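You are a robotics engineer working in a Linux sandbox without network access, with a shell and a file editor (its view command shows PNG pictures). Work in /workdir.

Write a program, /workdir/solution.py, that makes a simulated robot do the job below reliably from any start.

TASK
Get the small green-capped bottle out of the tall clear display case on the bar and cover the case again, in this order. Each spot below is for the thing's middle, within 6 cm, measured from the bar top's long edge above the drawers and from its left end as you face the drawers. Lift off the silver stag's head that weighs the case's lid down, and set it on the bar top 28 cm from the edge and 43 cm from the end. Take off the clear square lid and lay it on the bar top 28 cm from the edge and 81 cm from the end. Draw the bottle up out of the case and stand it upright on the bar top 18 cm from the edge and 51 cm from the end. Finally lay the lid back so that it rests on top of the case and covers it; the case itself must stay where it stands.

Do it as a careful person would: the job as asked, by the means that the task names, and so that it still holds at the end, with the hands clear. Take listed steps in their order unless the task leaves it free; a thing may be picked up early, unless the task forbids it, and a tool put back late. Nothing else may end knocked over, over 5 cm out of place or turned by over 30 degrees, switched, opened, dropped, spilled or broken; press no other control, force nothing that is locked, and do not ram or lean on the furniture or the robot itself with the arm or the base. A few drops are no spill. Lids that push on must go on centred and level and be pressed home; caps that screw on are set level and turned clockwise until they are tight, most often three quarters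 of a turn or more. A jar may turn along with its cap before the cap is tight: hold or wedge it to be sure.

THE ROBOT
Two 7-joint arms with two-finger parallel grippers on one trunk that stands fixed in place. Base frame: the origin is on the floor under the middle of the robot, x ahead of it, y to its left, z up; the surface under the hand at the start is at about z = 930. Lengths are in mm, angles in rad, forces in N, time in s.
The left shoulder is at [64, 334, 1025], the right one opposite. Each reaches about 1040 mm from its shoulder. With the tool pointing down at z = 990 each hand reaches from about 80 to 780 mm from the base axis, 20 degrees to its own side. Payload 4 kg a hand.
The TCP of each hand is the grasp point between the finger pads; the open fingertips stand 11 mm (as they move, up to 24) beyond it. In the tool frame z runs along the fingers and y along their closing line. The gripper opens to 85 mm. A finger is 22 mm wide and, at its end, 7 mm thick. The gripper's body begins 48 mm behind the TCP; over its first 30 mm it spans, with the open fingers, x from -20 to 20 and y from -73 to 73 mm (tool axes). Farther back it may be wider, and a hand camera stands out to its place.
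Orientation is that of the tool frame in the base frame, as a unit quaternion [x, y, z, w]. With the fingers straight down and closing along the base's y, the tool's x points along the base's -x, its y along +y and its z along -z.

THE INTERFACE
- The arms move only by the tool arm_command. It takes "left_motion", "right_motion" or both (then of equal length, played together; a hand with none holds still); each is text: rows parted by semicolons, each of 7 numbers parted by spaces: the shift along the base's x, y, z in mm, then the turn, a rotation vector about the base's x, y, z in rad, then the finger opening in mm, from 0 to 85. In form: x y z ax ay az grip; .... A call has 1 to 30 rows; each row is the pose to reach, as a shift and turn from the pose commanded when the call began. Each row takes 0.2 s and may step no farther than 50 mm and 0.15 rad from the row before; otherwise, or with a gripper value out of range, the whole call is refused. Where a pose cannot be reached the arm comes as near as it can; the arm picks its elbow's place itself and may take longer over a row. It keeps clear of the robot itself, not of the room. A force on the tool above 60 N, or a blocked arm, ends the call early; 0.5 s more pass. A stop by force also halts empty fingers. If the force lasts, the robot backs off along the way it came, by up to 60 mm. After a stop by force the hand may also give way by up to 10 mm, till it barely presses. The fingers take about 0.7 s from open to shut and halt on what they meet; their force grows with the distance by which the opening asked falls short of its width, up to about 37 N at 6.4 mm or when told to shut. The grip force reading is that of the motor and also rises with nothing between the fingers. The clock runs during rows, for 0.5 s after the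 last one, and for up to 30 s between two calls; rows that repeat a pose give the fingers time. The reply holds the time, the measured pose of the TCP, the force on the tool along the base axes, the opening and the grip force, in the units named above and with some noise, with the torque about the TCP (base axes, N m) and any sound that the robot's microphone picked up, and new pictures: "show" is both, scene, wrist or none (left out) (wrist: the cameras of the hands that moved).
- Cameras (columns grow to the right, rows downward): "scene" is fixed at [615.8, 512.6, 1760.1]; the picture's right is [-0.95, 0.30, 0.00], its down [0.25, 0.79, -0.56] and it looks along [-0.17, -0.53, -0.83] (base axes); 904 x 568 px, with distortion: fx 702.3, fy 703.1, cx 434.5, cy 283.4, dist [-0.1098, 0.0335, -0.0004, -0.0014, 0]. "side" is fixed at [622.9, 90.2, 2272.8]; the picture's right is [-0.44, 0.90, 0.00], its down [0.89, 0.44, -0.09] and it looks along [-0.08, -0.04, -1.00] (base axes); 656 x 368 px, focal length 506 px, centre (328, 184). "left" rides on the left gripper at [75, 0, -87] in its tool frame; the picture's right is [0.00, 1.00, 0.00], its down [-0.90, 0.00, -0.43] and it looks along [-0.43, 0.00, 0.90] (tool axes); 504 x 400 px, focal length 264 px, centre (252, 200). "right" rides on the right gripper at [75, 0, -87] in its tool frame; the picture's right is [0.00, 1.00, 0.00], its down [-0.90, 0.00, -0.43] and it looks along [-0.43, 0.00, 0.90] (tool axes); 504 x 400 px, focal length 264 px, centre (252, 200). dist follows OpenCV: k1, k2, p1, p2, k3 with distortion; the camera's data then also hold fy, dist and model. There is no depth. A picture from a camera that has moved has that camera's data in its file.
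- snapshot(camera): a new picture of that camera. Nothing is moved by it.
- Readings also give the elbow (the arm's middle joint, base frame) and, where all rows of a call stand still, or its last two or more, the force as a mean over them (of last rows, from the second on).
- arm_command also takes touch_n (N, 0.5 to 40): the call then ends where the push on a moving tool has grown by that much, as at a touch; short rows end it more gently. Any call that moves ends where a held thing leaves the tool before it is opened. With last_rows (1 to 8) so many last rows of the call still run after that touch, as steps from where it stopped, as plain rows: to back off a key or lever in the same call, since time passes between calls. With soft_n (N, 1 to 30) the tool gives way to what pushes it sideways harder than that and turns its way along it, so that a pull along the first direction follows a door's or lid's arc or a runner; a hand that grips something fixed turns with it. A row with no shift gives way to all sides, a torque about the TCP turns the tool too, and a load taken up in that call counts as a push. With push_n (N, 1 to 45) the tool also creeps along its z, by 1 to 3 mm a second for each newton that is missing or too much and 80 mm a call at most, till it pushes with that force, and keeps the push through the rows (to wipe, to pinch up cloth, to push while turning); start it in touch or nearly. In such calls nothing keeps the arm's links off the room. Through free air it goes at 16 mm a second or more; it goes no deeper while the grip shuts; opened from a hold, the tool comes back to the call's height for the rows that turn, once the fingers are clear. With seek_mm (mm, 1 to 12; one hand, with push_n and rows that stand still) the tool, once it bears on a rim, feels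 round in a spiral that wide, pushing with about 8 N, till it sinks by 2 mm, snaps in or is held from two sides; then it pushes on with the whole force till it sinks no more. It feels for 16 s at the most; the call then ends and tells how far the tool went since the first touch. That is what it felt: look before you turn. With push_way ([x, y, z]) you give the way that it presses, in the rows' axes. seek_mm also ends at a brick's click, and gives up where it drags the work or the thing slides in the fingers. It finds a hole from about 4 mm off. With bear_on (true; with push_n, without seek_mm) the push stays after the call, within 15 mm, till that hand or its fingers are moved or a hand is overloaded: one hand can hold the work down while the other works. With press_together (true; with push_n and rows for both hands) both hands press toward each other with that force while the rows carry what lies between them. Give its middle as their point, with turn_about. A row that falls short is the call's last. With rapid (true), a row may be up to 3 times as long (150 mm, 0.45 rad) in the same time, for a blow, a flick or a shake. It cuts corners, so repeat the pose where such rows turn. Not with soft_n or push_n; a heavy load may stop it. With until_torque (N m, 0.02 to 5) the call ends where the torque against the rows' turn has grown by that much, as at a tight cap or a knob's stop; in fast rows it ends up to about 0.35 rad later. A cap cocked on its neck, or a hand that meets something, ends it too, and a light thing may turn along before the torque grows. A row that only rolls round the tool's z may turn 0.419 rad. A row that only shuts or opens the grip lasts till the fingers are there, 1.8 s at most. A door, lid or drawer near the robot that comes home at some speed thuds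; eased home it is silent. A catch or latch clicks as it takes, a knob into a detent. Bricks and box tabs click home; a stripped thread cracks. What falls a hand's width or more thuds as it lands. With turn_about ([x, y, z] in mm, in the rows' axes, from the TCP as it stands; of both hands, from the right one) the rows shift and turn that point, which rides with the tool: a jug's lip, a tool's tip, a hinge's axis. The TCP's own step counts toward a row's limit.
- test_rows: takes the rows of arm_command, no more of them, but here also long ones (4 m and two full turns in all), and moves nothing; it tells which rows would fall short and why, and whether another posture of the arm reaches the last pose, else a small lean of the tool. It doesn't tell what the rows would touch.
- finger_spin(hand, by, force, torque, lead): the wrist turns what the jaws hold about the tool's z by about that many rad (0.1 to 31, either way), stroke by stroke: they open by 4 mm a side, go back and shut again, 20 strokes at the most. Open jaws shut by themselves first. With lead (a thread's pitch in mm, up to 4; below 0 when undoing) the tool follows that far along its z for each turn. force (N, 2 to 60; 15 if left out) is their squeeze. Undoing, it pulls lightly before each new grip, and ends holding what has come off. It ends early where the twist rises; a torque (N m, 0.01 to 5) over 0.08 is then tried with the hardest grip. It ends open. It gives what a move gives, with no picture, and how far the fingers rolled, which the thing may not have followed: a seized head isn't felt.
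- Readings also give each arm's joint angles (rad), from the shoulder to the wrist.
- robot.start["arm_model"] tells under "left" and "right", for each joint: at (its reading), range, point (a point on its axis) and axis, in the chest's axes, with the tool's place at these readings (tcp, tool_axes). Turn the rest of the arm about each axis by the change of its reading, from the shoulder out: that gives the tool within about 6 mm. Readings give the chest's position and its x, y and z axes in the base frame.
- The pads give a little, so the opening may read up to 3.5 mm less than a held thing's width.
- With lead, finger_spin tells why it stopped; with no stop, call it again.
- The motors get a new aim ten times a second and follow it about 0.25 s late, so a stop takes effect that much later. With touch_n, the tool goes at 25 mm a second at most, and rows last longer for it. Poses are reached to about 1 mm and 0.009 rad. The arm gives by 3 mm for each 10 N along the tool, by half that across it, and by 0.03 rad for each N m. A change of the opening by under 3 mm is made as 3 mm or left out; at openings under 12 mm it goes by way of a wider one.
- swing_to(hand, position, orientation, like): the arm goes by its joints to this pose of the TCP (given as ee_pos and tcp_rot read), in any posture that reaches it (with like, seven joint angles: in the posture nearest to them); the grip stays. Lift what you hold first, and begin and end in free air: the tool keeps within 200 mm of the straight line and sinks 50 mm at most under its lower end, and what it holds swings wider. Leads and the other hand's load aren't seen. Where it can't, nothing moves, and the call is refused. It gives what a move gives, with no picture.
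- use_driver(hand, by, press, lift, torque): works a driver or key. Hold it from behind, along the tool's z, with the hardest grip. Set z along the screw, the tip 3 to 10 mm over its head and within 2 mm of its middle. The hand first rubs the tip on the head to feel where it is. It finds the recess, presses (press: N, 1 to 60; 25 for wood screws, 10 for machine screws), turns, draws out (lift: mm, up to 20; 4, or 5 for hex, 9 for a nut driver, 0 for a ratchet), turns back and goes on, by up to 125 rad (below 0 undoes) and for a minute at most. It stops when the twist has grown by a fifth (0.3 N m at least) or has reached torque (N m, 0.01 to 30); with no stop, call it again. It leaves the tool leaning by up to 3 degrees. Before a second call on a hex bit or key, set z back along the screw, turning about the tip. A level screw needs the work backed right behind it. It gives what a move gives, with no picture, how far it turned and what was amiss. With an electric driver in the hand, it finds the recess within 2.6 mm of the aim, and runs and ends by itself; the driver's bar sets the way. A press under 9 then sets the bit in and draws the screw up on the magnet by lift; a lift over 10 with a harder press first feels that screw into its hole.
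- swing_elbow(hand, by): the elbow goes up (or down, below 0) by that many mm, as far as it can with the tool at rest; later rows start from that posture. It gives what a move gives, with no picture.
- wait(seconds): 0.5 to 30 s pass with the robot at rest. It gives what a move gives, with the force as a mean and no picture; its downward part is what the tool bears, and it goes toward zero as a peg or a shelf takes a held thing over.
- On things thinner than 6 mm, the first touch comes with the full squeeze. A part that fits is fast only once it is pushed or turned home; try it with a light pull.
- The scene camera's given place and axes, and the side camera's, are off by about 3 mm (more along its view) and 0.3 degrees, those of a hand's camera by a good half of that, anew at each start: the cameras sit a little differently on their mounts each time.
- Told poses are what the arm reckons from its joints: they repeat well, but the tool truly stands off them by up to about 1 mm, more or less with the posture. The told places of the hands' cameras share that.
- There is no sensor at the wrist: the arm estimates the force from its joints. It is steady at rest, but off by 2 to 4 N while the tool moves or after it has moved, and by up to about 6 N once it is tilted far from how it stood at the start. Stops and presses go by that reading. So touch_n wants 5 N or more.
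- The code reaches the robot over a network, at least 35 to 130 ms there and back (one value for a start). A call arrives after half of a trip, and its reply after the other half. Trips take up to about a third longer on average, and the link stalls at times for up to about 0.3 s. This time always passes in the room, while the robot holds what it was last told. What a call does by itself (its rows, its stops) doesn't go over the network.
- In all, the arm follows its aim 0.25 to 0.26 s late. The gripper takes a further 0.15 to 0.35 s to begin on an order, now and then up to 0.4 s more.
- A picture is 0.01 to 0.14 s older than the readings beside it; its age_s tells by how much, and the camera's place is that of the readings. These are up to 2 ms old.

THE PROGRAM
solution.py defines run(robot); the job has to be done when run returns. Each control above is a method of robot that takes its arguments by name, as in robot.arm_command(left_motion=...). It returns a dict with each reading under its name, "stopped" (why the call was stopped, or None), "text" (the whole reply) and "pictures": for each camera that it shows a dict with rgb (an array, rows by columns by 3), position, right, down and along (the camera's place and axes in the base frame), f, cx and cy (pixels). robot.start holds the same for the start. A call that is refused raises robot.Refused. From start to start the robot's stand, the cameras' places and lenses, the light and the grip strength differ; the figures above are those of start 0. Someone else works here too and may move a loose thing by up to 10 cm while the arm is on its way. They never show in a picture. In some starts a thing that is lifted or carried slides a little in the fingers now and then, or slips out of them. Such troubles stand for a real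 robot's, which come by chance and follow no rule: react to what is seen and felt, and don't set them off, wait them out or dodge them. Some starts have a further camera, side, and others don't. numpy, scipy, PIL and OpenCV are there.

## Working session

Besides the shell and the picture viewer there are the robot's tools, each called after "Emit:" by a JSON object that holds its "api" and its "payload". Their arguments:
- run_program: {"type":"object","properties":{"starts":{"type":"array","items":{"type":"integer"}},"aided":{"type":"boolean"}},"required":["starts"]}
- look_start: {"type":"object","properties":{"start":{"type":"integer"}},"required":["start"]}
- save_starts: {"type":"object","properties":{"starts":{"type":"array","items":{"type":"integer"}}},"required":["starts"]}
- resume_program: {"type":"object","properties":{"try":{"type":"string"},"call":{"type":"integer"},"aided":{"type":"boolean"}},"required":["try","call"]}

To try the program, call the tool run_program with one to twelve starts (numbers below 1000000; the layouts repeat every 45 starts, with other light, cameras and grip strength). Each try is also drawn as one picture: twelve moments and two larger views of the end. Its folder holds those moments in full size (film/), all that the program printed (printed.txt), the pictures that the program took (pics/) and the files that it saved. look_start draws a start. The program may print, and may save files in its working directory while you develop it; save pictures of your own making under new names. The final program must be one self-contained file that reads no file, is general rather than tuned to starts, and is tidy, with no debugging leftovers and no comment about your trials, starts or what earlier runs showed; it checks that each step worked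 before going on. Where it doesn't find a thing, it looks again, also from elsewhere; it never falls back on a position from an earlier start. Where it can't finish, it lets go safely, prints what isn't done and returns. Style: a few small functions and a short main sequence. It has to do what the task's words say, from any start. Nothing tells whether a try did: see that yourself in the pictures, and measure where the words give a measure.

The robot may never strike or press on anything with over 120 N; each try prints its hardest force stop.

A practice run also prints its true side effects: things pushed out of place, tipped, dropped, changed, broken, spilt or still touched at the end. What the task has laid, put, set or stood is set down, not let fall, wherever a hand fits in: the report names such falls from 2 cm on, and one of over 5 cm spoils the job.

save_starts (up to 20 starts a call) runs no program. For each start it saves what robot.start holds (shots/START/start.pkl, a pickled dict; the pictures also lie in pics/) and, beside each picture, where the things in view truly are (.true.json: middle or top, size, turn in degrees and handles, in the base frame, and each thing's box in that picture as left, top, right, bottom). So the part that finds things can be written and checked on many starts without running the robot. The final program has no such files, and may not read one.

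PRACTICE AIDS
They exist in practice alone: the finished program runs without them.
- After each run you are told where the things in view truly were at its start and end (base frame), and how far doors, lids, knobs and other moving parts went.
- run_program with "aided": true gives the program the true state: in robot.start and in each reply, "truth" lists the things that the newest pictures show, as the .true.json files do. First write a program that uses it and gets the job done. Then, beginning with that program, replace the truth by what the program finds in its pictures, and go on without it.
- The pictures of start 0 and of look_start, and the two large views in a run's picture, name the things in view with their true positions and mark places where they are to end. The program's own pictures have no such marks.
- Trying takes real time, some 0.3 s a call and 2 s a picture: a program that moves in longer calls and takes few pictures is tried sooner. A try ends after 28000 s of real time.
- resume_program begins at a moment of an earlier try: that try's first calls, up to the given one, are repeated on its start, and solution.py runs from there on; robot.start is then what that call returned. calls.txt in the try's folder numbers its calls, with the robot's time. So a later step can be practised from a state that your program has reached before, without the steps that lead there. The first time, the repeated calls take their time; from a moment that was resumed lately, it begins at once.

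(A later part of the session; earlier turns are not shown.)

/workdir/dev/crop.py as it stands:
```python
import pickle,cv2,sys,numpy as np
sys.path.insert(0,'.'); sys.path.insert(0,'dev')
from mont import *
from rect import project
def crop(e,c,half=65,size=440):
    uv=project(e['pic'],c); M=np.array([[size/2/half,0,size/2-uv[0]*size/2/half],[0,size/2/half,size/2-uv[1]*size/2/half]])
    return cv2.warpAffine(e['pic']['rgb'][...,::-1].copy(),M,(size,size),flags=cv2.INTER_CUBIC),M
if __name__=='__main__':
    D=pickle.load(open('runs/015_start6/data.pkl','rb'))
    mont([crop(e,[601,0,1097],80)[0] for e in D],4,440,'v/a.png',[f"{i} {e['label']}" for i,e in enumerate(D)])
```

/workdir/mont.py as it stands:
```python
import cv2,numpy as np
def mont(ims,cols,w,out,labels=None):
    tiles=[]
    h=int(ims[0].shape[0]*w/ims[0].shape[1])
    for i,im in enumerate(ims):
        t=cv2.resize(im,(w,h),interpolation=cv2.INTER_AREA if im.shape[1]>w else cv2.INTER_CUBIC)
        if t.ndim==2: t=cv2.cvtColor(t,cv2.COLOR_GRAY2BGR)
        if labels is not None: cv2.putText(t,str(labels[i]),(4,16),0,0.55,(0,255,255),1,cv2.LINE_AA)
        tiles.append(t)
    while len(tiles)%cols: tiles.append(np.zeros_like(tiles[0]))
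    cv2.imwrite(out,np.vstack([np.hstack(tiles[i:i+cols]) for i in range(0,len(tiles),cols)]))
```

```bash
cd /workdir && wc -l dev/*.py && cat dev/core.py
```

```text
    23 dev/carve.py
   622 dev/core.py
    10 dev/crop.py
    30 dev/drop.py
    26 dev/ev1.py
    26 dev/ev2.py
    40 dev/ev3.py
    52 dev/fit2.py
    63 dev/fitstag.py
    27 dev/kin.py
    59 dev/lib.py
    43 dev/lib2.py
    48 dev/lib3.py
    54 dev/lib4.py
    19 dev/ov.py
     9 dev/pics.py
    20 dev/prof.py
    20 dev/rect.py
     9 dev/rel.py
    19 dev/t1.py
    47 dev/t2.py
    65 dev/t3.py
    22 dev/t4.py
    18 dev/t5.py
   109 dev/t6.py
    10 dev/t7.py
   119 dev/t8.py
    71 dev/t9.py
    25 dev/tipped.py
    57 dev/trace.py
    34 dev/tri.py
    17 dev/views.py
    94 dev/vision.py
  1907 total
"""Get the green-capped bottle out of the display case and cover the case again.

Things are found by matching their outlines in the hand cameras' pictures. Each step is the same
loop: find the thing, choose a grip that is clear and in reach, carry it, set it down by touch and
look at the result. Lengths are in mm and angles in degrees; poses are 4 x 4 matrices.
"""
from dataclasses import dataclass
from itertools import product

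import cv2
import numpy as np
from scipy.spatial import cKDTree
from scipy.spatial.transform import Rotation

TOP = 930.0                                                              # height of the bar top
PLINTH, RIM, LID_SEAT, LID_TOP = 28.0, 140.0, 137.0, 143.0               # heights in the case
STAG_SPOT, LID_SPOT, BOTTLE_SPOT = (280, 430), (280, 810), (180, 510)    # from the edge, from the end
HOVER, ABOVE = 50.0, 15.0                      # distance before a grip, height before a set-down
NEAR, FAR = 200.0, 340.0                       # distances from which to look
STATIONS = list(product((600, 420, 720), (0, 250, -250, 480, -480)))     # where to search the bar
UP = np.array([0.0, 0.0, 1.0])
FLIP = np.diag([1.0, -1.0, -1.0, 1.0])


class Mishap(Exception):
    """A part of a step went wrong; the step can be tried again."""


class Unfinished(Exception):
    """The job cannot go on."""


# ---------------------------------------------------------------- geometry

def pose(position=(0, 0, 0), yaw=0.0, pitch=0.0, roll=0.0):
    matrix = np.eye(4)
    matrix[:3, :3] = Rotation.from_euler('xyz', [roll, pitch, yaw], degrees=True).as_matrix()
    matrix[:3, 3] = position
    return matrix


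def tool(position, heading, lean, bank=0.0):
    """Fingers that point down and lean forward along the heading, with the camera in front."""
    return pose(position, heading, -lean, bank) @ FLIP


def raised(matrix, by):
    return pose(by * UP) @ matrix


def backed(matrix, by):
    return matrix @ pose(-by * UP)


def yaw_of(matrix):
    return np.degrees(np.arctan2(matrix[1, 0], matrix[0, 0]))


def wrap(angle, period=360.0):
    return (angle + period / 2) % period - period / 2


def apart(a, b):
    return np.linalg.norm((a - b)[:2, 3])


def placed(matrix, balls):
    """Balls (rows of x, y, z, radius) moved by a pose."""
    return np.c_[balls[:, :3] @ matrix[:3, :3].T + matrix[:3, 3], balls[:, 3]]


def bottom(matrix, balls):
    return (balls[:, :3] @ matrix[2, :3] + matrix[2, 3] - balls[:, 3]).min()


def gap(poses, body, obstacles):
    """The least distance between a body at any of these poses and the obstacles."""
    balls = np.vstack([placed(matrix, body) for matrix in poses])
    distances, nearest = cKDTree(obstacles[:, :3]).query(balls[:, :3], k=3)
    return (distances - obstacles[nearest, 3] - balls[:, 3:]).min()


def fingertip(opening):
    """How far the fingertips stand beyond the TCP."""
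    return np.sqrt(57.15 ** 2 - (opening / 2 - 4.9) ** 2) - 31.5


def gripper(opening):
    """The hand and wrist as balls in the tool frame."""
    tip, half = fingertip(opening), opening / 2
    side = [(x, half + 3.5, tip - z, 3.5) for x in (-8.5, 0, 8.5) for z in (2.5, 10, 17, 24, 31)]
    side += [(0, half + 8, tip - 40, 9), (0, half + 15, tip - 55, 17), (0, 0.4 * half + 38, -68, 22),
             (0, 15, -72, 26), (55, 25, -150, 30)]
    middle = [(75, 0, -97, 25), (0, 0, -112, 44)] + [(0, 0, -z, 52) for z in range(150, 320, 40)]
    return np.vstack([side, np.multiply(side, (1, -1, 1, 1)), middle])


# ---------------------------------------------------------------- the things

def polygon(half, z, sides=4, each=12):
    """A level outline, as rows of: point, outward normal, 1 if brighter inside or 0 if either way."""
    turn = np.repeat(np.arange(sides) * 2 * np.pi / sides, each)
    along = np.tile(np.linspace(-0.9, 0.9, each), sides) * half * (each > 1)
    c, s, one = np.cos(turn), np.sin(turn), np.ones(len(turn))
    return np.c_[half * c - along * s, half * s + along * c, z * one, c, s, 0 * one, one]


def walls(half, heights, radius):
    return np.vstack([np.c_[polygon(half, z, each=16)[:, :3], np.full(64, radius)] for z in heights])


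def beads(rods, spacing=3.5):
    """Along rods (end, end, radius, radius, brighter): rows of x, y, z, radius, direction, brighter."""
    rows = []
    for a, b, ra, rb, brighter in rods:
        way, length = np.subtract(b, a), np.linalg.norm(np.subtract(b, a))
        for t in np.arange(spacing / 2, length, spacing) / length:
            rows.append(np.r_[a + t * way, ra + t * (rb - ra), way / length, brighter])
    return np.array(rows)


def silhouette(rods, rest):
    """The outline of rods that lie in this pose, seen from above."""
    rows = beads(rods)
    across = np.cross(rows[:, 4:7] @ rest[:3, :3].T, UP)
    length = np.linalg.norm(across, axis=1, keepdims=True)
    centres, across = placed(rest, rows[:, :4])[:, :3], across / np.maximum(length, 0.01)
    sides = [np.c_[centres + rows[:, 3:4] * n, n, rows[:, 7]][length[:, 0] > 0.4] for n in (across, -across)]
    return np.vstack(sides)


def brightness(rgb):
    return 4 * np.log(np.float32(rgb).mean(2) + 10)


def greenness(rgb):
    red, green, blue = np.moveaxis(np.log(np.float32(rgb) + 10), -1, 0)
    return 6 * (green - np.maximum(red, blue)) + 5 * (green - blue) + green


def darkness(rgb):
    """High on the dark bar top, low on the wooden floor and the wall around it."""
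    red, _, blue = np.moveaxis(np.log(np.float32(rgb) + 10), -1, 0)
    return 2 * blue - 4 * red


class Look:
    """One way that a thing can lie, and how it then shows in a picture."""

    def __init__(self, outline, period, enough, tint=brightness, rest=None):
        self.outline, self.tint = outline, tint
        self.period = period                           # it looks the same after this turn
        self.enough = enough                           # the least score that counts as seen
        self.rest = pose() if rest is None else rest   # the thing's pose when it lies like this


class Grip:
    """The fingertips' pose in the thing's frame, the opening to come with and the width held."""

    def __init__(self, fingers, opening, width):
        self.tcp, self.opening, self.width = backed(fingers, fingertip(width)), opening, width


class Thing:
    def __init__(self, name, balls, looks, grips, home, hands, view=25.0):
        self.name, self.balls, self.hands = name, balls, hands
        self.looks, self.grips = looks, grips          # the upright look and the best grip come first
        self.home = home                               # the height at which it rests on or in the case
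        self.view = view                               # the lean from which it is best seen
        self.look, self.spot = looks[0], None          # how and where it was last seen

    @property
    def at(self):
        return self.spot @ self.look.rest


def make_stag():
    """The stopper points along +y and the snout along -y; it stands on its ears."""
    half = [((10, 3.5, 6), (25, 9, 2.5), 3.0, 2.4, 1)]
    for beam, tine in (([(6, 2.5, 21), (12, 7, 28.5), (19.3, 12.4, 35.3), (28.5, 17, 43), (32, 15, 53)], (12, 15, 45)),
                       ([(6, 0, 21), (12.5, -3, 29.5), (18.8, -8.2, 35.5), (28.5, -12.8, 43), (32, -10.5, 53)], (12, -11, 45))):
        half += [(a, b, 1.8, 1.7, 1) for a, b in [*zip(beam, beam[1:]), (beam[2], tine)]]
    rods = half + [(np.multiply(a, (-1, 1, 1)), np.multiply(b, (-1, 1, 1)), *more) for a, b, *more in half]
    rods += [((0, 9.5, 8.7), (0, 33, 8), 7.8, 7.0, 0), ((0, -10, 9.5), (0, -30, 9), 6.7, 4.3, 1),
             ((0, -7, 9.3), (0, 6, 9.3), 9.0, 9.0, 1), ((-4, 0, 12), (4, 0, 12), 9.0, 9.0, 1)]
    looks = [Look(silhouette(rods, pose()), 360, 0.35)]
    grips = [Grip(tool((0, 15.5, 9.7), -90, 62), 28, 16)]
    return Thing("stag's head", beads(rods)[:, :4], looks, grips, LID_TOP, ('left', 'right'), 55.0)


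def make_lid():
    balls = np.vstack([walls(half, [3.0], 3.0) for half in (34, 22, 10)])
    looks = [Look(polygon(37, 6), 90, 0.6)]
    grips = [Grip(pose(yaw=side) @ tool((6, 0, 11 * np.sin(np.radians(lean)) - 5), 0, lean), 85, 74)
             for lean in (25, 37) for side in (0, 90, -90, 180)]
    return Thing('lid', balls, looks, grips, LID_SEAT, ('right', 'left'))


def make_bottle():
    balls = np.array([(0, 0, z, 20.0) for z in range(20, 70, 8)] + [(0, 0, 80, 8), (0, 0, 87, 10)]
                     + [(*p[:2], 4, 4) for p in polygon(16, 0, 12, 1)])
    looks = [Look(polygon(10.3, 96.5, 24, 1), 0, 0.7, greenness)]
    grips = [Grip(pose(yaw=side) @ tool((6, 0, 86.5), 0, lean), 32, 21)
             for lean in (25, 33) for side in (0, -45, 45, -90, 90)]
    return Thing('bottle', balls, looks, grips, PLINTH, ('left', 'right'))


CASE_BALLS = walls(34.5, np.arange(RIM - 1.5, 0, -5), 1.5)
COVERED_CASE = Look(np.vstack([polygon(37, LID_TOP), polygon(32.7, PLINTH)]), 90, 0.45)
CASE_FLOOR = Look(polygon(32.7, PLINTH), 90, 0.55)
BAR_CORNER = Look(np.array([row for t in range(10, 200, 6) for row in
                            ((t, 0, 0, 0, 1, 0, 1), (0, -t, 0, -1, 0, 0, 1))], float), 30, 0.55, darkness)


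# ---------------------------------------------------------------- pictures

def project(pic, points):
    """The columns and rows at which points show."""
    axes = np.float32([pic['right'], pic['down'], pic['along']])
    x, y, z = np.moveaxis((points - np.float32(pic['position'])) @ axes.T, -1, 0)
    x, y = x / np.maximum(z, 1), y / np.maximum(z, 1)
    return np.float32(pic['cx'] + pic['f'] * x), np.float32(pic['cy'] + pic['f'] * y)


def contrast(pic, image, outline, places, width):
    """How clearly the image steps across the outline at each place (x, y, z, yaw), up to 1."""
    c, s = np.cos(np.radians(places[:, 3:])), np.sin(np.radians(places[:, 3:]))
    values = []
    for side in (-width, width):
        x, y, z = np.float32(outline[:, :3] + side * outline[:, 3:6]).T
        points = np.dstack([c * x - s * y, s * x + c * y, z + 0 * c]) + places[:, None, :3]
        values.append(cv2.remap(image, *project(pic, points), cv2.INTER_LINEAR, borderValue=np.nan))
    step = np.nan_to_num(np.tanh(values[0] - values[1]))
    return np.where(outline[:, 6] > 0, step, 1.5 * step * step - 0.25).mean(1)


def grid(*axes):
    return np.float32(np.stack(np.meshgrid(*axes), -1).reshape(-1, len(axes)))


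def match(pic, look, guess, reach, swing=180.0, shun=None):
    """The best score and pose of a look within reach and swing of a guess, away from the pose to shun."""
    image, outline = look.tint(pic['rgb']), look.outline
    scale = pic['f'] / np.linalg.norm(pic['position'] - guess[:3, 3] - outline[:, 2].mean() * UP)
    step = max(3.0, 3.0 / scale)
    per_mm = np.degrees(1 / np.hypot(outline[:, 0], outline[:, 1]).max()) * (look.period > 0)
    swing = min(swing, look.period / 2)
    shifts = np.linspace(-reach, reach, 1 + 2 * int(reach / step + 0.5))
    yaws = np.linspace(-swing, swing, 1 + 2 * int(np.ceil(swing / max(1.5 * step * per_mm, 0.1))))
    places = grid(shifts, shifts, [0], yaws) + np.float32([*guess[:3, 3], yaw_of(guess)])
    if shun is not None:
        places = places[np.hypot(*(places[:, :2] - shun[:2, 3]).T) > 45]
    if not len(places):
        return 0.0, guess
    around = np.unique(grid([-1, 0, 1], [-1, 0, 1], [0], [-per_mm, 0, per_mm]), axis=0)
    for keep in (40, 15, 6, 3, 1, 1, 1, 1):
        width = max(0.8 * step, 2.2 / scale)
        soft = cv2.GaussianBlur(image, (0, 0), 0.45 * width * scale)
        parts = np.array_split(places, len(places) // 1000 + 1)
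        scores = np.concatenate([contrast(pic, soft, outline, part, width) for part in parts])
        best = places[np.argsort(-scores)[:keep]]
        step *= 0.6
        places = np.unique((best[:, None] + np.float32(step) * around).reshape(-1, 4), axis=0)
    return float(scores.max()), pose(best[0, :3], wrap(best[0, 3], look.period or 360))


def sight(pic, look, guess, reach, swing=180.0):
    """The pose at which a look shows in the picture, or None."""
    score, at = match(pic, look, guess, reach, swing) if pic else (0.0, None)
    return at if score >= look.enough else None


# ---------------------------------------------------------------- the hands

class Hand:
    def __init__(self, robot, name):
        self.robot, self.name, self.reply = robot, name, robot.start
        self.side = 1 if name == 'left' else -1
        self.rest = tool((400, 340 * self.side, 1190), 0, 25)
        self.opening, self.holding = 85.0, None

    @property
    def at(self):
        matrix = pose(self.reply[self.name + '_ee_pos'])
        matrix[:3, :3] = Rotation.from_quat(self.reply[self.name + '_tcp_rot']).as_matrix()
        return matrix

    @property
    def width(self):
        return float(self.reply[self.name + '_grip_width'])

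    def picture(self):
        return self.robot.snapshot(camera=self.name)['pictures'][self.name]

    def numbers(self, matrix):
        """Position, heading, lean and bank, with the heading on the side to which this wrist can roll."""
        bank, pitch, heading = Rotation.from_matrix((matrix @ FLIP)[:3, :3]).as_euler('xyz', degrees=True)
        return np.r_[matrix[:3, 3], wrap(heading + 35 * self.side) - 35 * self.side, -pitch, bank]

    def divide(self, way, mm, degrees=6.0):
        """The poses after the first along a way, in steps of at most this size."""
        poses, ends = [], [self.numbers(matrix) for matrix in way]
        for a, b in zip(ends, ends[1:]):
            heading, lean, bank = np.abs(b - a)[3:]
            count = int(max(np.linalg.norm((b - a)[:3]) / mm, np.hypot(heading + bank, lean) / degrees)) + 1
            poses += [tool(n[:3], *n[3:]) for n in np.linspace(a, b, count + 1)[1:]]
        return poses

    def rows(self, poses):
        at, turn, rows = self.at, np.zeros(3), []
        for matrix in poses:
            last, turn = turn, Rotation.from_matrix(matrix[:3, :3] @ at[:3, :3].T).as_rotvec()
            if np.linalg.norm(turn - last) > np.pi:    # past a half turn: keep turning the same way
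                turn *= 1 - 2 * np.pi / np.linalg.norm(turn)
            rows.append(np.r_[(matrix - at)[:3, 3], turn, self.opening])
        return {self.name + '_motion': '; '.join(' '.join('%.4f' % v for v in row) for row in rows)}

    def reaches(self, way):
        try:
            return 'fall short' not in self.robot.test_rows(**self.rows(self.divide([self.at, *way], 300, 40)))['text']
        except self.robot.Refused:
            return False

    def play(self, poses, **options):
        """Runs the poses in one call; True if a touch ended it."""
        self.reply = self.robot.arm_command(**self.rows(poses), **options)
        stopped = self.reply['stopped'] or ''
        if self.holding and (self.width < self.holding - 5 or 'left the tool' in stopped):
            self.holding = None
            raise Mishap('it slipped out of the fingers')
        if 'changed by' in stopped:
            return True
        if stopped and 'left the tool' not in stopped or 'out of reach' in self.reply['text'] and not options:
            raise Mishap(stopped or 'the arm fell short')
        return False

    def go(self, *way):
        poses = self.divide([self.at, *way], 25 if self.holding else 40)
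        for first in range(0, len(poses), 25):
            self.play(poses[first:first + 25])

    def feel(self, goal, step=1.0, force=6.0):
        """Goes slowly toward the goal; True if it touched something."""
        step = max(step, np.linalg.norm((goal - self.at)[:3, 3]) / 29)
        return self.play(self.divide([self.at, goal], step), touch_n=force)

    def fingers(self, opening):
        self.opening = float(np.clip(opening, 0, 85))
        self.play([self.at] * 3)

    def route(self, start, goal, body, obstacles, lift=0.0):
        """The lowest clear way up, across and down to the goal, or None."""
        if gap([goal], body, obstacles) < 2 or bottom(goal, body) < TOP + 8:
            return None
        if not lift and gap(self.divide([start, goal], 10), body, obstacles) > 15:
            return [goal]
        for height in np.arange(max(start[2, 3] + lift, goal[2, 3]), TOP + 340, 6):
            up, over = raised(start, height - start[2, 3]), raised(goal, height - goal[2, 3])
            across = self.divide([up, over], 10)
            if gap(across, body, obstacles) > 15 and min(bottom(p, body) for p in across) > TOP + 8:
                return [up, over, goal] if gap(self.divide([over, goal], 6), body, obstacles) > 2 else None
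        return None


# ---------------------------------------------------------------- the job

class Job:
    def __init__(self, robot):
        self.hands = {name: Hand(robot, name) for name in ('left', 'right')}
        self.stag, self.lid, self.bottle = make_stag(), make_lid(), make_bottle()
        self.corner = self.case = None

    def obstacles(self, without=None):
        things = [t for t in (self.stag, self.lid, self.bottle) if t.spot is not None and t is not without]
        return np.vstack([placed(pose() if self.case is None else self.case, CASE_BALLS)]
                         + [placed(thing.at, thing.balls) for thing in things])

    def travel(self, hand, *goals):
        """Takes the empty hand to the first of the goals that it can get to."""
        for goal in goals:
            way = hand.route(hand.at, goal, gripper(hand.opening), self.obstacles())
            if way and hand.reaches(way):
                hand.go(*way)
                return True
        return False

    def park(self, hand):
        if apart(hand.at, hand.rest) > 20 and not self.travel(hand, hand.rest, raised(hand.rest, -40)):
            hand.go(backed(hand.at, HOVER))
            self.travel(hand, hand.rest)

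    def take_hand(self, name):
        """This hand, with the other one out of its way."""
        self.park(self.hands['right' if name == 'left' else 'left'])
        return self.hands[name]

    # -- finding

    def view(self, hand, point, distance, lean=25.0):
        """A picture of the point from about this distance, or None if the hand cannot get there."""
        heading = -90 * hand.side * (lean > 40)
        goals = [tool(point, heading + turn, lean + more) @ pose((0.43 * far - 75, 0, 87 - 0.9 * far))
                 for far, turn, more in product((distance, distance + 70), (0, 45, -45), (0, 15))]
        return hand.picture() if self.travel(hand, *goals) else None

    def search(self, look, height, stations):
        """The pose of a fixture: picked out from afar, then measured from near by."""
        hand = self.take_hand('left')
        for station in stations:
            at = sight(self.view(hand, (*station, TOP), FAR), look, pose((*station, TOP)), 170)
            if at is not None:
                at = sight(self.view(hand, at[:3, 3] + height * UP, NEAR), look, at, 30)
            if at is not None:
                return at
        return None

    def survey(self):
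        self.park(self.hands['left'])
        self.corner = self.search(BAR_CORNER, 60, [(350, 550), (350, 750), (350, 350), (500, 550), (200, 550)])
        self.case = self.search(COVERED_CASE, LID_TOP, STATIONS)
        if self.corner is None or self.case is None:
            raise Unfinished("the bar's corner or the case was not found")
        for thing in (self.stag, self.lid, self.bottle):
            thing.spot = raised(self.case, thing.home)

    def notice_case(self, pic):
        at = sight(pic, CASE_FLOOR, self.case, 30)
        if at is not None:
            self.case = at

    def notice(self, thing, pic, point, reach):
        """Updates where the thing is if the picture shows it on or in the case, or on the bar near the point."""
        if pic is None:
            return False
        fits = [(*match(pic, look, pose((*point[:2], TOP)), reach, shun=self.case), look) for look in thing.looks]
        if np.linalg.norm(point[:2] - self.case[:2, 3]) < reach + 30:
            self.notice_case(pic)
            fits += [(*match(pic, look, raised(self.case, thing.home), 30), look) for look in thing.looks]
        score, spot, look = max(fits, key=lambda fit: fit[0] - fit[2].enough)
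        if score >= look.enough:
            thing.spot, thing.look = spot, look
        return score >= look.enough

    def inspect(self, hand, thing):
        point = thing.spot[:3, 3] + thing.look.outline[:, 2].mean() * UP
        return self.notice(thing, self.view(hand, point, NEAR, thing.view), point, 40)

    def find(self, thing):
        """Looks for the thing where it was last, then around there, then all over the bar."""
        for name in thing.hands:
            hand, last = self.take_hand(name), thing.spot[:2, 3]
            if self.inspect(hand, thing):
                return
            for station in [last] + sorted(STATIONS, key=lambda station: np.linalg.norm(station - last)):
                point = np.r_[station, TOP]
                if self.notice(thing, self.view(hand, point, FAR), point, 170) and self.inspect(hand, thing):
                    return
        raise Unfinished(f'the {thing.name} was not found')

    # -- moving

    def floor(self, thing):
        """The height of the surface that the fingers meet beside the thing."""
        return thing.spot[2, 3] if thing is self.stag else TOP

    def gripping(self, thing, grip):
        """The TCP's pose for a grip, raised clear of the surface; None if that would spoil the grip."""
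        tcp = thing.at @ grip.tcp
        short = self.floor(thing) - bottom(tcp, gripper(grip.width))
        return raised(tcp, max(short, 0)) if short < 8 else None

    def carry(self, hand, thing, start, goal):
        """The way from a grip to just above where the thing is set down, or None."""
        held = np.linalg.inv(start) @ thing.at
        body = np.vstack([gripper(hand.opening), placed(held, thing.balls)])
        end = goal @ np.linalg.inv(held)
        short = TOP - bottom(end, body)
        if short > 14:
            return None
        return hand.route(start, raised(end, max(short, 0) + ABOVE), body, self.obstacles(thing), ABOVE)

    def plan(self, thing, goals):
        """A hand, a grip and one of the goals such that the whole move is clear and in reach."""
        for name in thing.hands:
            hand = self.take_hand(name)
            for grip, goal in product(thing.grips, goals):
                tcp, fingers = self.gripping(thing, grip), gripper(grip.opening)
                if tcp is None or gap([tcp, backed(tcp, HOVER / 2)], fingers, self.obstacles(thing)) < 0:
                    continue
                if hand.opening != grip.opening:
                    hand.fingers(grip.opening)
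                come = hand.route(hand.at, backed(tcp, HOVER), fingers, self.obstacles())
                way = come and self.carry(hand, thing, tcp, goal)
                if way and hand.reaches([*come, tcp, *way, raised(way[-1], -ABOVE)]):
                    return hand, grip, goal
        raise Mishap('no way to move it was found')

    def pick(self, hand, thing, grip):
        """Takes a last look from just short of the grip, then goes in and takes hold."""
        expected = thing.spot
        if not self.travel(hand, backed(self.gripping(thing, grip), HOVER)):
            raise Mishap('it is out of reach')
        if not self.notice(thing, hand.picture(), expected[:3, 3], 15) or apart(thing.spot, expected) > 12:
            raise Mishap('it is not where it was')
        tcp = self.gripping(thing, grip)
        low = bottom(tcp, gripper(grip.width)) < self.floor(thing) + 3
        hand.go(backed(raised(tcp, 4 * low), HOVER))
        if hand.feel(raised(tcp, 4 * low), 5, 8):
            raise Mishap('the fingers met something')
        if low and hand.feel(raised(tcp, -18)):
            hand.go(raised(hand.at, 1 + (fingertip(grip.opening) - fingertip(grip.width)) * tcp[2, 2]))
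        hand.fingers(grip.width + 3)
        hand.fingers(grip.width - 14)
        if abs(hand.width - grip.width) > 4:
            raise Mishap('the fingers did not get hold of it')
        hand.holding = hand.width

    def align(self, hand, held):
        """Centres the held lid over the case, by both as they show in one picture."""
        for _ in range(5):
            pic, guess = hand.picture(), hand.at @ held
            self.notice_case(pic)
            fits = [match(pic, self.lid.look, raised(guess, dz), 15, 15) for dz in range(-8, 5)]
            score, lid = max(fits, key=lambda fit: fit[0])
            if score < self.lid.look.enough:
                lid = guess
            turn = wrap(yaw_of(self.case) - yaw_of(lid), 90)
            if apart(lid, self.case) < 0.8 and abs(turn) < 0.8:
                return
            hand.go(pose(self.case[:3, 3], turn) @ pose((*-lid[:2, 3], -TOP)) @ hand.at)

    def lower(self, hand):
        if not hand.feel(raised(hand.at, -ABOVE - 20)):
            raise Mishap('it met nothing to rest on')

    def seat(self, hand, held):
        """Lowers the lid onto the case until its height shows that it has sunk into the rim."""
        for again in range(4):
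            if again:
                hand.go(raised(hand.at, 7))
            self.align(hand, held)
            self.lower(hand)
            if (hand.at @ held)[2, 3] < TOP + LID_SEAT + 1.2:
                return

    def place(self, hand, thing, grip, goal):
        way = self.carry(hand, thing, hand.at, goal)
        if way is None:
            raise Mishap('the way is not clear')
        held = np.linalg.inv(hand.at) @ thing.at
        try:
            hand.go(*way)
            if goal[2, 3] > TOP:
                self.seat(hand, held)
            else:
                self.lower(hand)
        finally:
            thing.spot = pose((*(hand.at @ held)[:2, 3], goal[2, 3] if hand.holding else TOP), yaw_of(goal))
            thing.look = thing.looks[0]
        self.release(hand, grip.opening)

    def release(self, hand, opening):
        hand.holding = None
        hand.fingers(opening)
        hand.go(backed(hand.at, HOVER))

    def let_go(self, hand):
        """Sets down whatever the hand holds, right where it is, and backs off."""
        try:
            if hand.holding:
                hand.feel(raised(hand.at, TOP - hand.at[2, 3]), 4)
                self.release(hand, hand.width + 12)
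            else:
                self.release(hand, max(hand.opening, hand.width + 12))
        except Mishap as mishap:
            print(f'while letting go: {mishap}')

    def bring(self, thing, goals, done):
        """Moves the thing to one of the goals until a look shows that it is done."""
        for attempt in range(9):
            self.find(thing)
            if done():
                return
            hand = None
            try:
                hand, grip, goal = self.plan(thing, goals())
                self.pick(hand, thing, grip)
                self.place(hand, thing, grip, goal)
            except Mishap as mishap:
                print(f'{thing.name}: {mishap}')
                if hand:
                    self.let_go(hand)
        raise Unfinished(f'the {thing.name} could not be put in its place')

    def set_on_bar(self, thing, spot):
        target = self.corner @ pose((spot[0], -spot[1], 0))
        self.bring(thing,
                   lambda: [pose(target[:3, 3], yaw_of(thing.spot) + turn) for turn in (0, 45, -45, 90, -90, 180)],
                   lambda: thing.look is thing.looks[0] and apart(thing.spot, target) < 20)

    def covered(self):
        return apart(self.lid.spot, self.case) < 2.5 and abs(wrap(yaw_of(self.lid.spot) - yaw_of(self.case), 90)) < 3

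    def cover_case(self):
        self.bring(self.lid, lambda: [self.case @ pose(LID_SEAT * UP, turn) for turn in (0, 90, -90, 180)],
                   self.covered)


def run(robot):
    job = Job(robot)
    try:
        job.survey()
        job.set_on_bar(job.stag, STAG_SPOT)
        job.set_on_bar(job.lid, LID_SPOT)
        job.set_on_bar(job.bottle, BOTTLE_SPOT)
        job.cover_case()
        job.set_on_bar(job.stag, STAG_SPOT)
        job.set_on_bar(job.bottle, BOTTLE_SPOT)
        for hand in job.hands.values():
            job.park(hand)
    except (Unfinished, Mishap) as problem:
        print(f'Not done: {problem}')
```

```bash
cd /workdir && cat dev/trace.py && cat dev/drop.py && cat dev/views.py && cat dev/pics.py && ls runs | tail -30
```

```text
# ======== dev tracing (not part of the final program)
import pickle as _pickle, time as _time, traceback as _tb
np.set_printoptions(precision=1, suppress=True, linewidth=200)
_NAMES={"stag's head":'stag head pourer','lid':'display case lid','bottle':'green-capped bottle','case':'clear display case'}
_S=dict(truth={},t=0,stack=[],data=[],log=[],calls=0)
def _log(*a): _S['log'].append('%6.1f '%_S['t']+' '.join(str(x) for x in a))
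def _tr(n):
    t=_S['truth'].get(_NAMES[n]); return '%s y%.0f t%.0f'%(np.array(t['centre']),t['yaw'],t['tilt']) if t else '-'
class _Robot:
    def __init__(s,r): s.r=r; s.start=r.start; s.Refused=r.Refused
    def __getattr__(s,name):
        def call(**kw):
            _S['calls']+=1
            try: rep=getattr(s.r,name)(**kw)
            except s.r.Refused as e: _log('REFUSED',name,e); raise
            if 'time' in rep: _S['t']=rep['time']
            for t in rep.get('truth',[]):
                if 'centre' in t: _S['truth'][t['name']]=t
            if name=='snapshot':
                _S['data'].append(dict(label='/'.join(_S['stack']),pic=rep['pictures'][kw['camera']],truth=dict(_S['truth']),t=_S['t'],hand=kw['camera']))
                _log('   pic',len(_S['data'])-1)
            if name=='test_rows' and 'fall short' in rep['text']: _log('   test:',rep['text'][:170].replace('\n',' '))
            if name=='arm_command':
                h='left' if 'left_motion' in kw else 'right'
                _log('   %s'%h[0],np.array(rep[h+'_ee_pos']),'f',np.array(rep[h+'_ft_force']),'w %.1f gf %.1f'%(rep[h+'_grip_width'],rep[h+'_grip_force']),(rep['stopped'] or '')[:60],*[l[:120] for l in rep['text'].split('\n') if 'heard' in l or 'reach' in l], '| '+_tr(_S['held']) if _S.get('held') else '')
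                if _HOOK: _HOOK(s.r,h,rep)
            return rep
        return call
_HOOK=None
def _wrap(name):
    f=getattr(Job,name)
    def g(self,*a,**k):
        th=[x for x in a if isinstance(x,Thing)]; tag=name+(' '+th[0].name if th else '')
        if name!='notice': _S['stack'].append(tag); _log(tag)
        if name=='pick': _S['held']=th[0].name
        if name=='find': _S['held']=None
        try: r=f(self,*a,**k)
        except Exception as e: _log('!!',tag,repr(e)); raise
        finally:
            if name!='notice': _S['stack'].pop()
        if name=='notice': _log('  notice',th[0].name,r,th[0].spot[:3,3],'y%.1f'%yaw_of(th[0].spot),'look',th[0].looks.index(th[0].look),'| true',_tr(th[0].name))
        if name in('survey','align','covered'): _log('  ',name,r,'case',self.case[:2,3],'y%.1f'%yaw_of(self.case),'| true',_tr('case'),'lid',_tr('lid'),'corner',self.corner[:2,3])
        return r
    setattr(Job,name,g)
for _n in ('survey','find','notice','plan','pick','place','align','let_go','covered'): _wrap(_n)
_match=match
def match(pic,look,guess,reach,*a,**k):
    t=_time.process_time(); s,p=_match(pic,look,guess,reach,*a,**k)
    if reach!=15 or s>0.7: _log('     match n%d r%d z%d -> %.2f %s y%.1f (%.1fs)'%(len(look.outline),reach,guess[2,3],s,p[:2,3],yaw_of(p),_time.process_time()-t))
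    return s,p
_run=run
def run(robot):
    try: _run(_Robot(robot))
    except Exception: print(_tb.format_exc()[-900:])
    print('t=%.0f calls %d pics %d'%(_S['t'],_S['calls'],len(_S['data'])))
    open('log.txt','w').write('\n'.join(_S['log'])+'\n'); _pickle.dump(_S['data'],open('data.pkl','wb'))

def run(robot):
    import random
    r=_Robot(robot); job=Job(r); rnd=random.Random(int(abs(robot.start['left_ee_pos'][1]*10)))
    try:
        job.survey()
        for thing,spot in ((job.stag,STAG_SPOT),(job.lid,LID_SPOT),(job.bottle,BOTTLE_SPOT)):
            job.find(thing); target=job.corner@pose((spot[0],-spot[1],0))
            hand,grip,goal=job.plan(thing,[pose(target[:3,3],0)]); job.pick(hand,thing,grip)
            poses=hand.divide([hand.at,*job.carry(hand,thing,hand.at,goal)],25)
            lo,hi={'lid':(2,8),'bottle':(5,11)}.get(thing.name,(1,6)); k=rnd.randint(lo,hi)
            key=hand.name+'_motion'; rows=hand.rows(poses[:k+4])[key].split('; ')
            rows=[' '.join(x.split()[:6]+['%.1f'%(grip.width+2.5)]) if i>=k-2 else x for i,x in enumerate(rows)]
            hand.holding=None; hand.opening=grip.width+2.5
            hand.reply=r.arm_command(**{key:'; '.join(rows)}); hand.go(raised(hand.at,max(0,1130-hand.at[2,3])))
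            r.wait(seconds=4); r.snapshot(camera='scene'); t=_S['truth'][_NAMES[thing.name]]; c=np.array(t['centre'])
            print(thing.name,'k',k,_tr(thing.name),'case',_tr('case'))
            thing.spot=pose((*c[:2],max(TOP,c[2]-30)))
            if t['tilt']>8 and c[2]>900:
                _S['stack']=['dropped '+thing.name]
                hand=job.take_hand('left' if c[1]>job.case[1,3]-30 else 'right')
                for h,lean,d in ((0,25,200),(0,25,150),(-90*hand.side,55,170),(0,60,170),(-45*hand.side,45,170),(45*hand.side,45,170)):
                    if job.travel(hand,tool(c,h,lean)@pose((0.43*d-75,0,87-0.9*d))): hand.picture()
                _S['stack']=[]
            if c[2]>1000 and thing is not job.bottle or _S['truth'][_NAMES['case']]['tilt']>5: break
            job.case=pose((*_S['truth'][_NAMES['case']]['centre'][:2],TOP),_S['truth'][_NAMES['case']]['yaw'])
            for o in (job.lid,job.bottle):
                if o.spot[2,3]>TOP+20 and o is not thing: o.spot=raised(job.case,o.home)
    except Exception: print(_tb.format_exc()[-200:])
    open('log.txt','w').write('\n'.join(_S['log'])+'\n'); _pickle.dump(_S['data'],open('data.pkl','wb'))

def run(robot):
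    r=_Robot(robot); job=Job(r)
    try:
        r.snapshot(camera='scene'); c=np.array(_S['truth'][_NAMES["stag's head"]]['centre']); k=_S['truth'][_NAMES['case']]
        job.case=pose((*k['centre'][:2],TOP)); job.lid.spot=raised(job.case,LID_SEAT); job.stag.spot=pose((*c[:2],TOP))
        job.hands['left'].fingers(85); _S['stack']=['views']
        for name in ('left','right'):
            hand=job.take_hand(name)
            if name=='right' and c[1]>220: break
            for h in (-135,-90,-45,0,45,90):
                for lean in (5,25,50,72):
                    for d in (165,200):
                        if job.travel(hand,tool(c,h,lean)@pose((0.43*d-75+8,0,87-0.9*d))): hand.picture(); break
    except Exception: print(_tb.format_exc()[-200:])
    print(len(_S['data']))
    open('log.txt','w').write('\n'.join(_S['log'])+'\n'); _pickle.dump(_S['data'],open('data.pkl','wb'))
import pickle,sys,glob
sys.path.insert(0,'.'); sys.path.insert(0,'dev')
from mont import *
ims=[];lab=[]
for a in sys.argv[2:]:
    run,idx=a.split(':'); D=pickle.load(open(f'runs/{run}/data.pkl','rb'))
    for i in idx.split(','):
        e=D[int(i)]; ims.append(e['pic']['rgb'][...,::-1].copy()); lab.append(f"{run} {i} {e['label']}")
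c=int(sys.argv[1]); mont(ims,c,min(504,1600//c),'v/a.png',lab)
017_start43
018_start0
019_start0
020_start10
020_start11
020_start13
020_start14
020_start15
020_start16
020_start17
020_start19
020_start5
020_start7
020_start8
020_start9
021_start20
021_start21
021_start22
021_start23
021_start25
021_start26
021_start27
021_start28
021_start29
021_start30
021_start32
021_start33
022_start32
023_start25
024_start21
```

```bash
cd /workdir && cat dev/fit2.py && cat dev/mont.py && cat dev/crop.py && cat dev/ev3.py && cat dev/kin.py
```

```text
import sys,pickle,numpy as np,time
sys.path.insert(0,'dev'); sys.path.insert(0,'.')
from core import *
from mont import mont
np.set_printoptions(precision=1,suppress=True,linewidth=200)
def resting(balls, down):
    m=np.eye(4); m[:3,:3]=Rotation.align_vectors([-UP],[down])[0].as_matrix(); return raised(m,-bottom(m,balls))
P0=dict(B=[(4,1,20),(12,5,29),(19,10.3,35.4),(28.5,15,43),(32,13,53)],T=[(6,8,39),(13,13,46),(23,18,53)],r=[1.8,1.3],pitch=[0],
        ear=[10,1.5,6,25,7,2.5,2.8],head=[-2.5,10.5,10.3],snout=[-12,9.5,6.7,-29,9,4.3])
keys=list(P0); shapes=[np.shape(P0[k]) for k in keys]; m0=np.concatenate([np.ravel(P0[k]) for k in keys]).astype(float)
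def unpack(m):
    d={};i=0
    for k,s in zip(keys,shapes): n=int(np.prod(s)); d[k]=m[i:i+n].reshape(s); i+=n
    return d
def line(a,b,ra,rb,n): t=np.linspace(0,1,n)[:,None]; return np.r_[a,ra]*(1-t)+np.r_[b,rb]*t
def model(m):
    d=unpack(m); B=d['B']; q=np.vstack([line(B[i],B[i+1],d['r'][0],d['r'][0],7) for i in range(3)]+[line(B[3],B[4],d['r'][1],d['r'][1],7)]+[line(B[i+1],d['T'][i],d['r'][1],d['r'][1],8) for i in range(3)])
    q=np.vstack([q*(a,b,1,1) for a in(1,-1) for b in(1,-1)]); q=placed(pose((0,0,20),roll=d['pitch'][0])@pose((0,0,-20)),q)
    e=line(d['ear'][:3],d['ear'][3:6],d['ear'][6],d['ear'][6]*0.8,9); s=d['snout']
    return np.vstack([q,e,e*(-1,1,1,1),[(0,*d['head'])],line((0,*s[:2]),(0,*s[3:5]),s[2],s[5],9)])
def silver(rgb):
    g=np.log(np.float32(rgb).mean(2)+10); return np.clip((g-np.median(g)-0.25)/0.5,0,1)
views=[]; sets=[('022_start32',(0,0,-1),-41),('023_start25',(.79,-.54,-.31),-157),('024_start21',(-.75,.63,-.2),10)]; poses=[]; cams={}
for si,(run,down,yaw) in enumerate(sets):
    D=pickle.load(open(f'runs/{run}/data.pkl','rb'))[1:]; c=np.array(D[0]['truth']['stag head pourer']['centre'])
    R=resting(model(m0),down); R=pose(yaw=yaw-yaw_of(R))@R; R[:3,3]+=c-(R@[0,-1,26,1])[:3]; poses.append(R)
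    for e in D:
        pic=e['pic']; u,v=project(pic,np.float32([c])); o=(int(u[0])-75,int(v[0])-75)
        if min(o)<0 or o[1]+150>400: continue
        views.append(dict(si=si,pic=pic,o=o,S=silver(pic['rgb'])[o[1]:o[1]+150,o[0]:o[0]+150],cam=cams.setdefault((si,e['hand']),len(cams))))
print(len(views),'views',len(cams),'cams')
nm=len(m0); x0=np.r_[m0,np.zeros(18),np.zeros(3*len(cams))]
def posed(x,si):
    d=x[nm+6*si:nm+6*si+6]; M=poses[si].copy(); M[:3,:3]=Rotation.from_rotvec(np.radians(d[3:])).as_matrix()@M[:3,:3]; M[:3,3]+=d[:3]; return M
def draw(x,w,balls):
    pic=dict(w['pic']); d=x[nm+18+3*w['cam']:][:3]; pic['position']=np.array(pic['position'])+d[0]*np.array(pic['right'])+d[1]*np.array(pic['down'])+d[2]*np.array(pic['along'])
    b=placed(posed(x,w['si']),balls); u,v=project(pic,b[:,:3]); r=b[:,3]*pic['f']/((b[:,:3]-pic['position'])@pic['along'])
    K=4; im=np.zeros((150*K,150*K),np.uint8)
    for a,c,rr in zip(np.int32(((u-w['o'][0]+.5)*K-.5)*16),np.int32(((v-w['o'][1]+.5)*K-.5)*16),np.int32(np.abs(r)*K*16)): cv2.circle(im,(int(a),int(c)),int(rr),255,-1,8,4)
    return np.float32(cv2.resize(im,(150,150),interpolation=cv2.INTER_AREA))/255
def resid(x,blur):
    balls=model(x[:nm]); return np.concatenate([cv2.GaussianBlur(0.85*draw(x,w,balls)-w['S'],(0,0),blur)[::2,::2].ravel() for w in views])
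if __name__=='__main__':
    x=x0.copy(); prior=np.r_[np.full(nm,0.3),np.full(18,0.3),np.full(3*len(cams),1.0)]; prior[nm:nm+6]=[0.3,0.3,30,30,30,0.3]
    for it,blur in enumerate((3,3,3,2,2,2,1.5,1.5,1,1,1,1)):
        r=resid(x,blur); free=np.arange(nm if it<2 else 0,len(x)); J=np.float32([(resid(x+0.4*np.eye(len(x))[i],blur)-resid(x-0.4*np.eye(len(x))[i],blur))/0.8 for i in free])
        H=J@J.T+np.diag(prior[free]**2); x[free]-=1.3*np.linalg.solve(H+0.5*np.eye(len(free)),J@r+prior[free]**2*(x-x0)[free]); print(it,blur,'%.1f'%(r@r),flush=True)
    pickle.dump(x,open('dev/fit2.pkl','wb'))
    for k,v in unpack(x[:nm]).items(): print(k,v.tolist() and np.round(v,1).tolist())
    for si in range(3): M=posed(x,si); print('down',np.round(-M[2,:3],3).tolist(),'origin',M[:3,3],'yaw %.1f'%yaw_of(M),'bottom %.1f'%bottom(M,model(x[:nm])))
    print(x[nm+18:].reshape(-1,3))
    balls=model(x[:nm]); ims=[np.uint8(255*np.dstack([w['S'],w['S']*.5+.5*draw(x,w,balls),draw(x,w,balls)])) for w in views[::3]][:24]; mont(ims,6,290,'v/a.png')cat: dev/mont.py: No such file or directory
```

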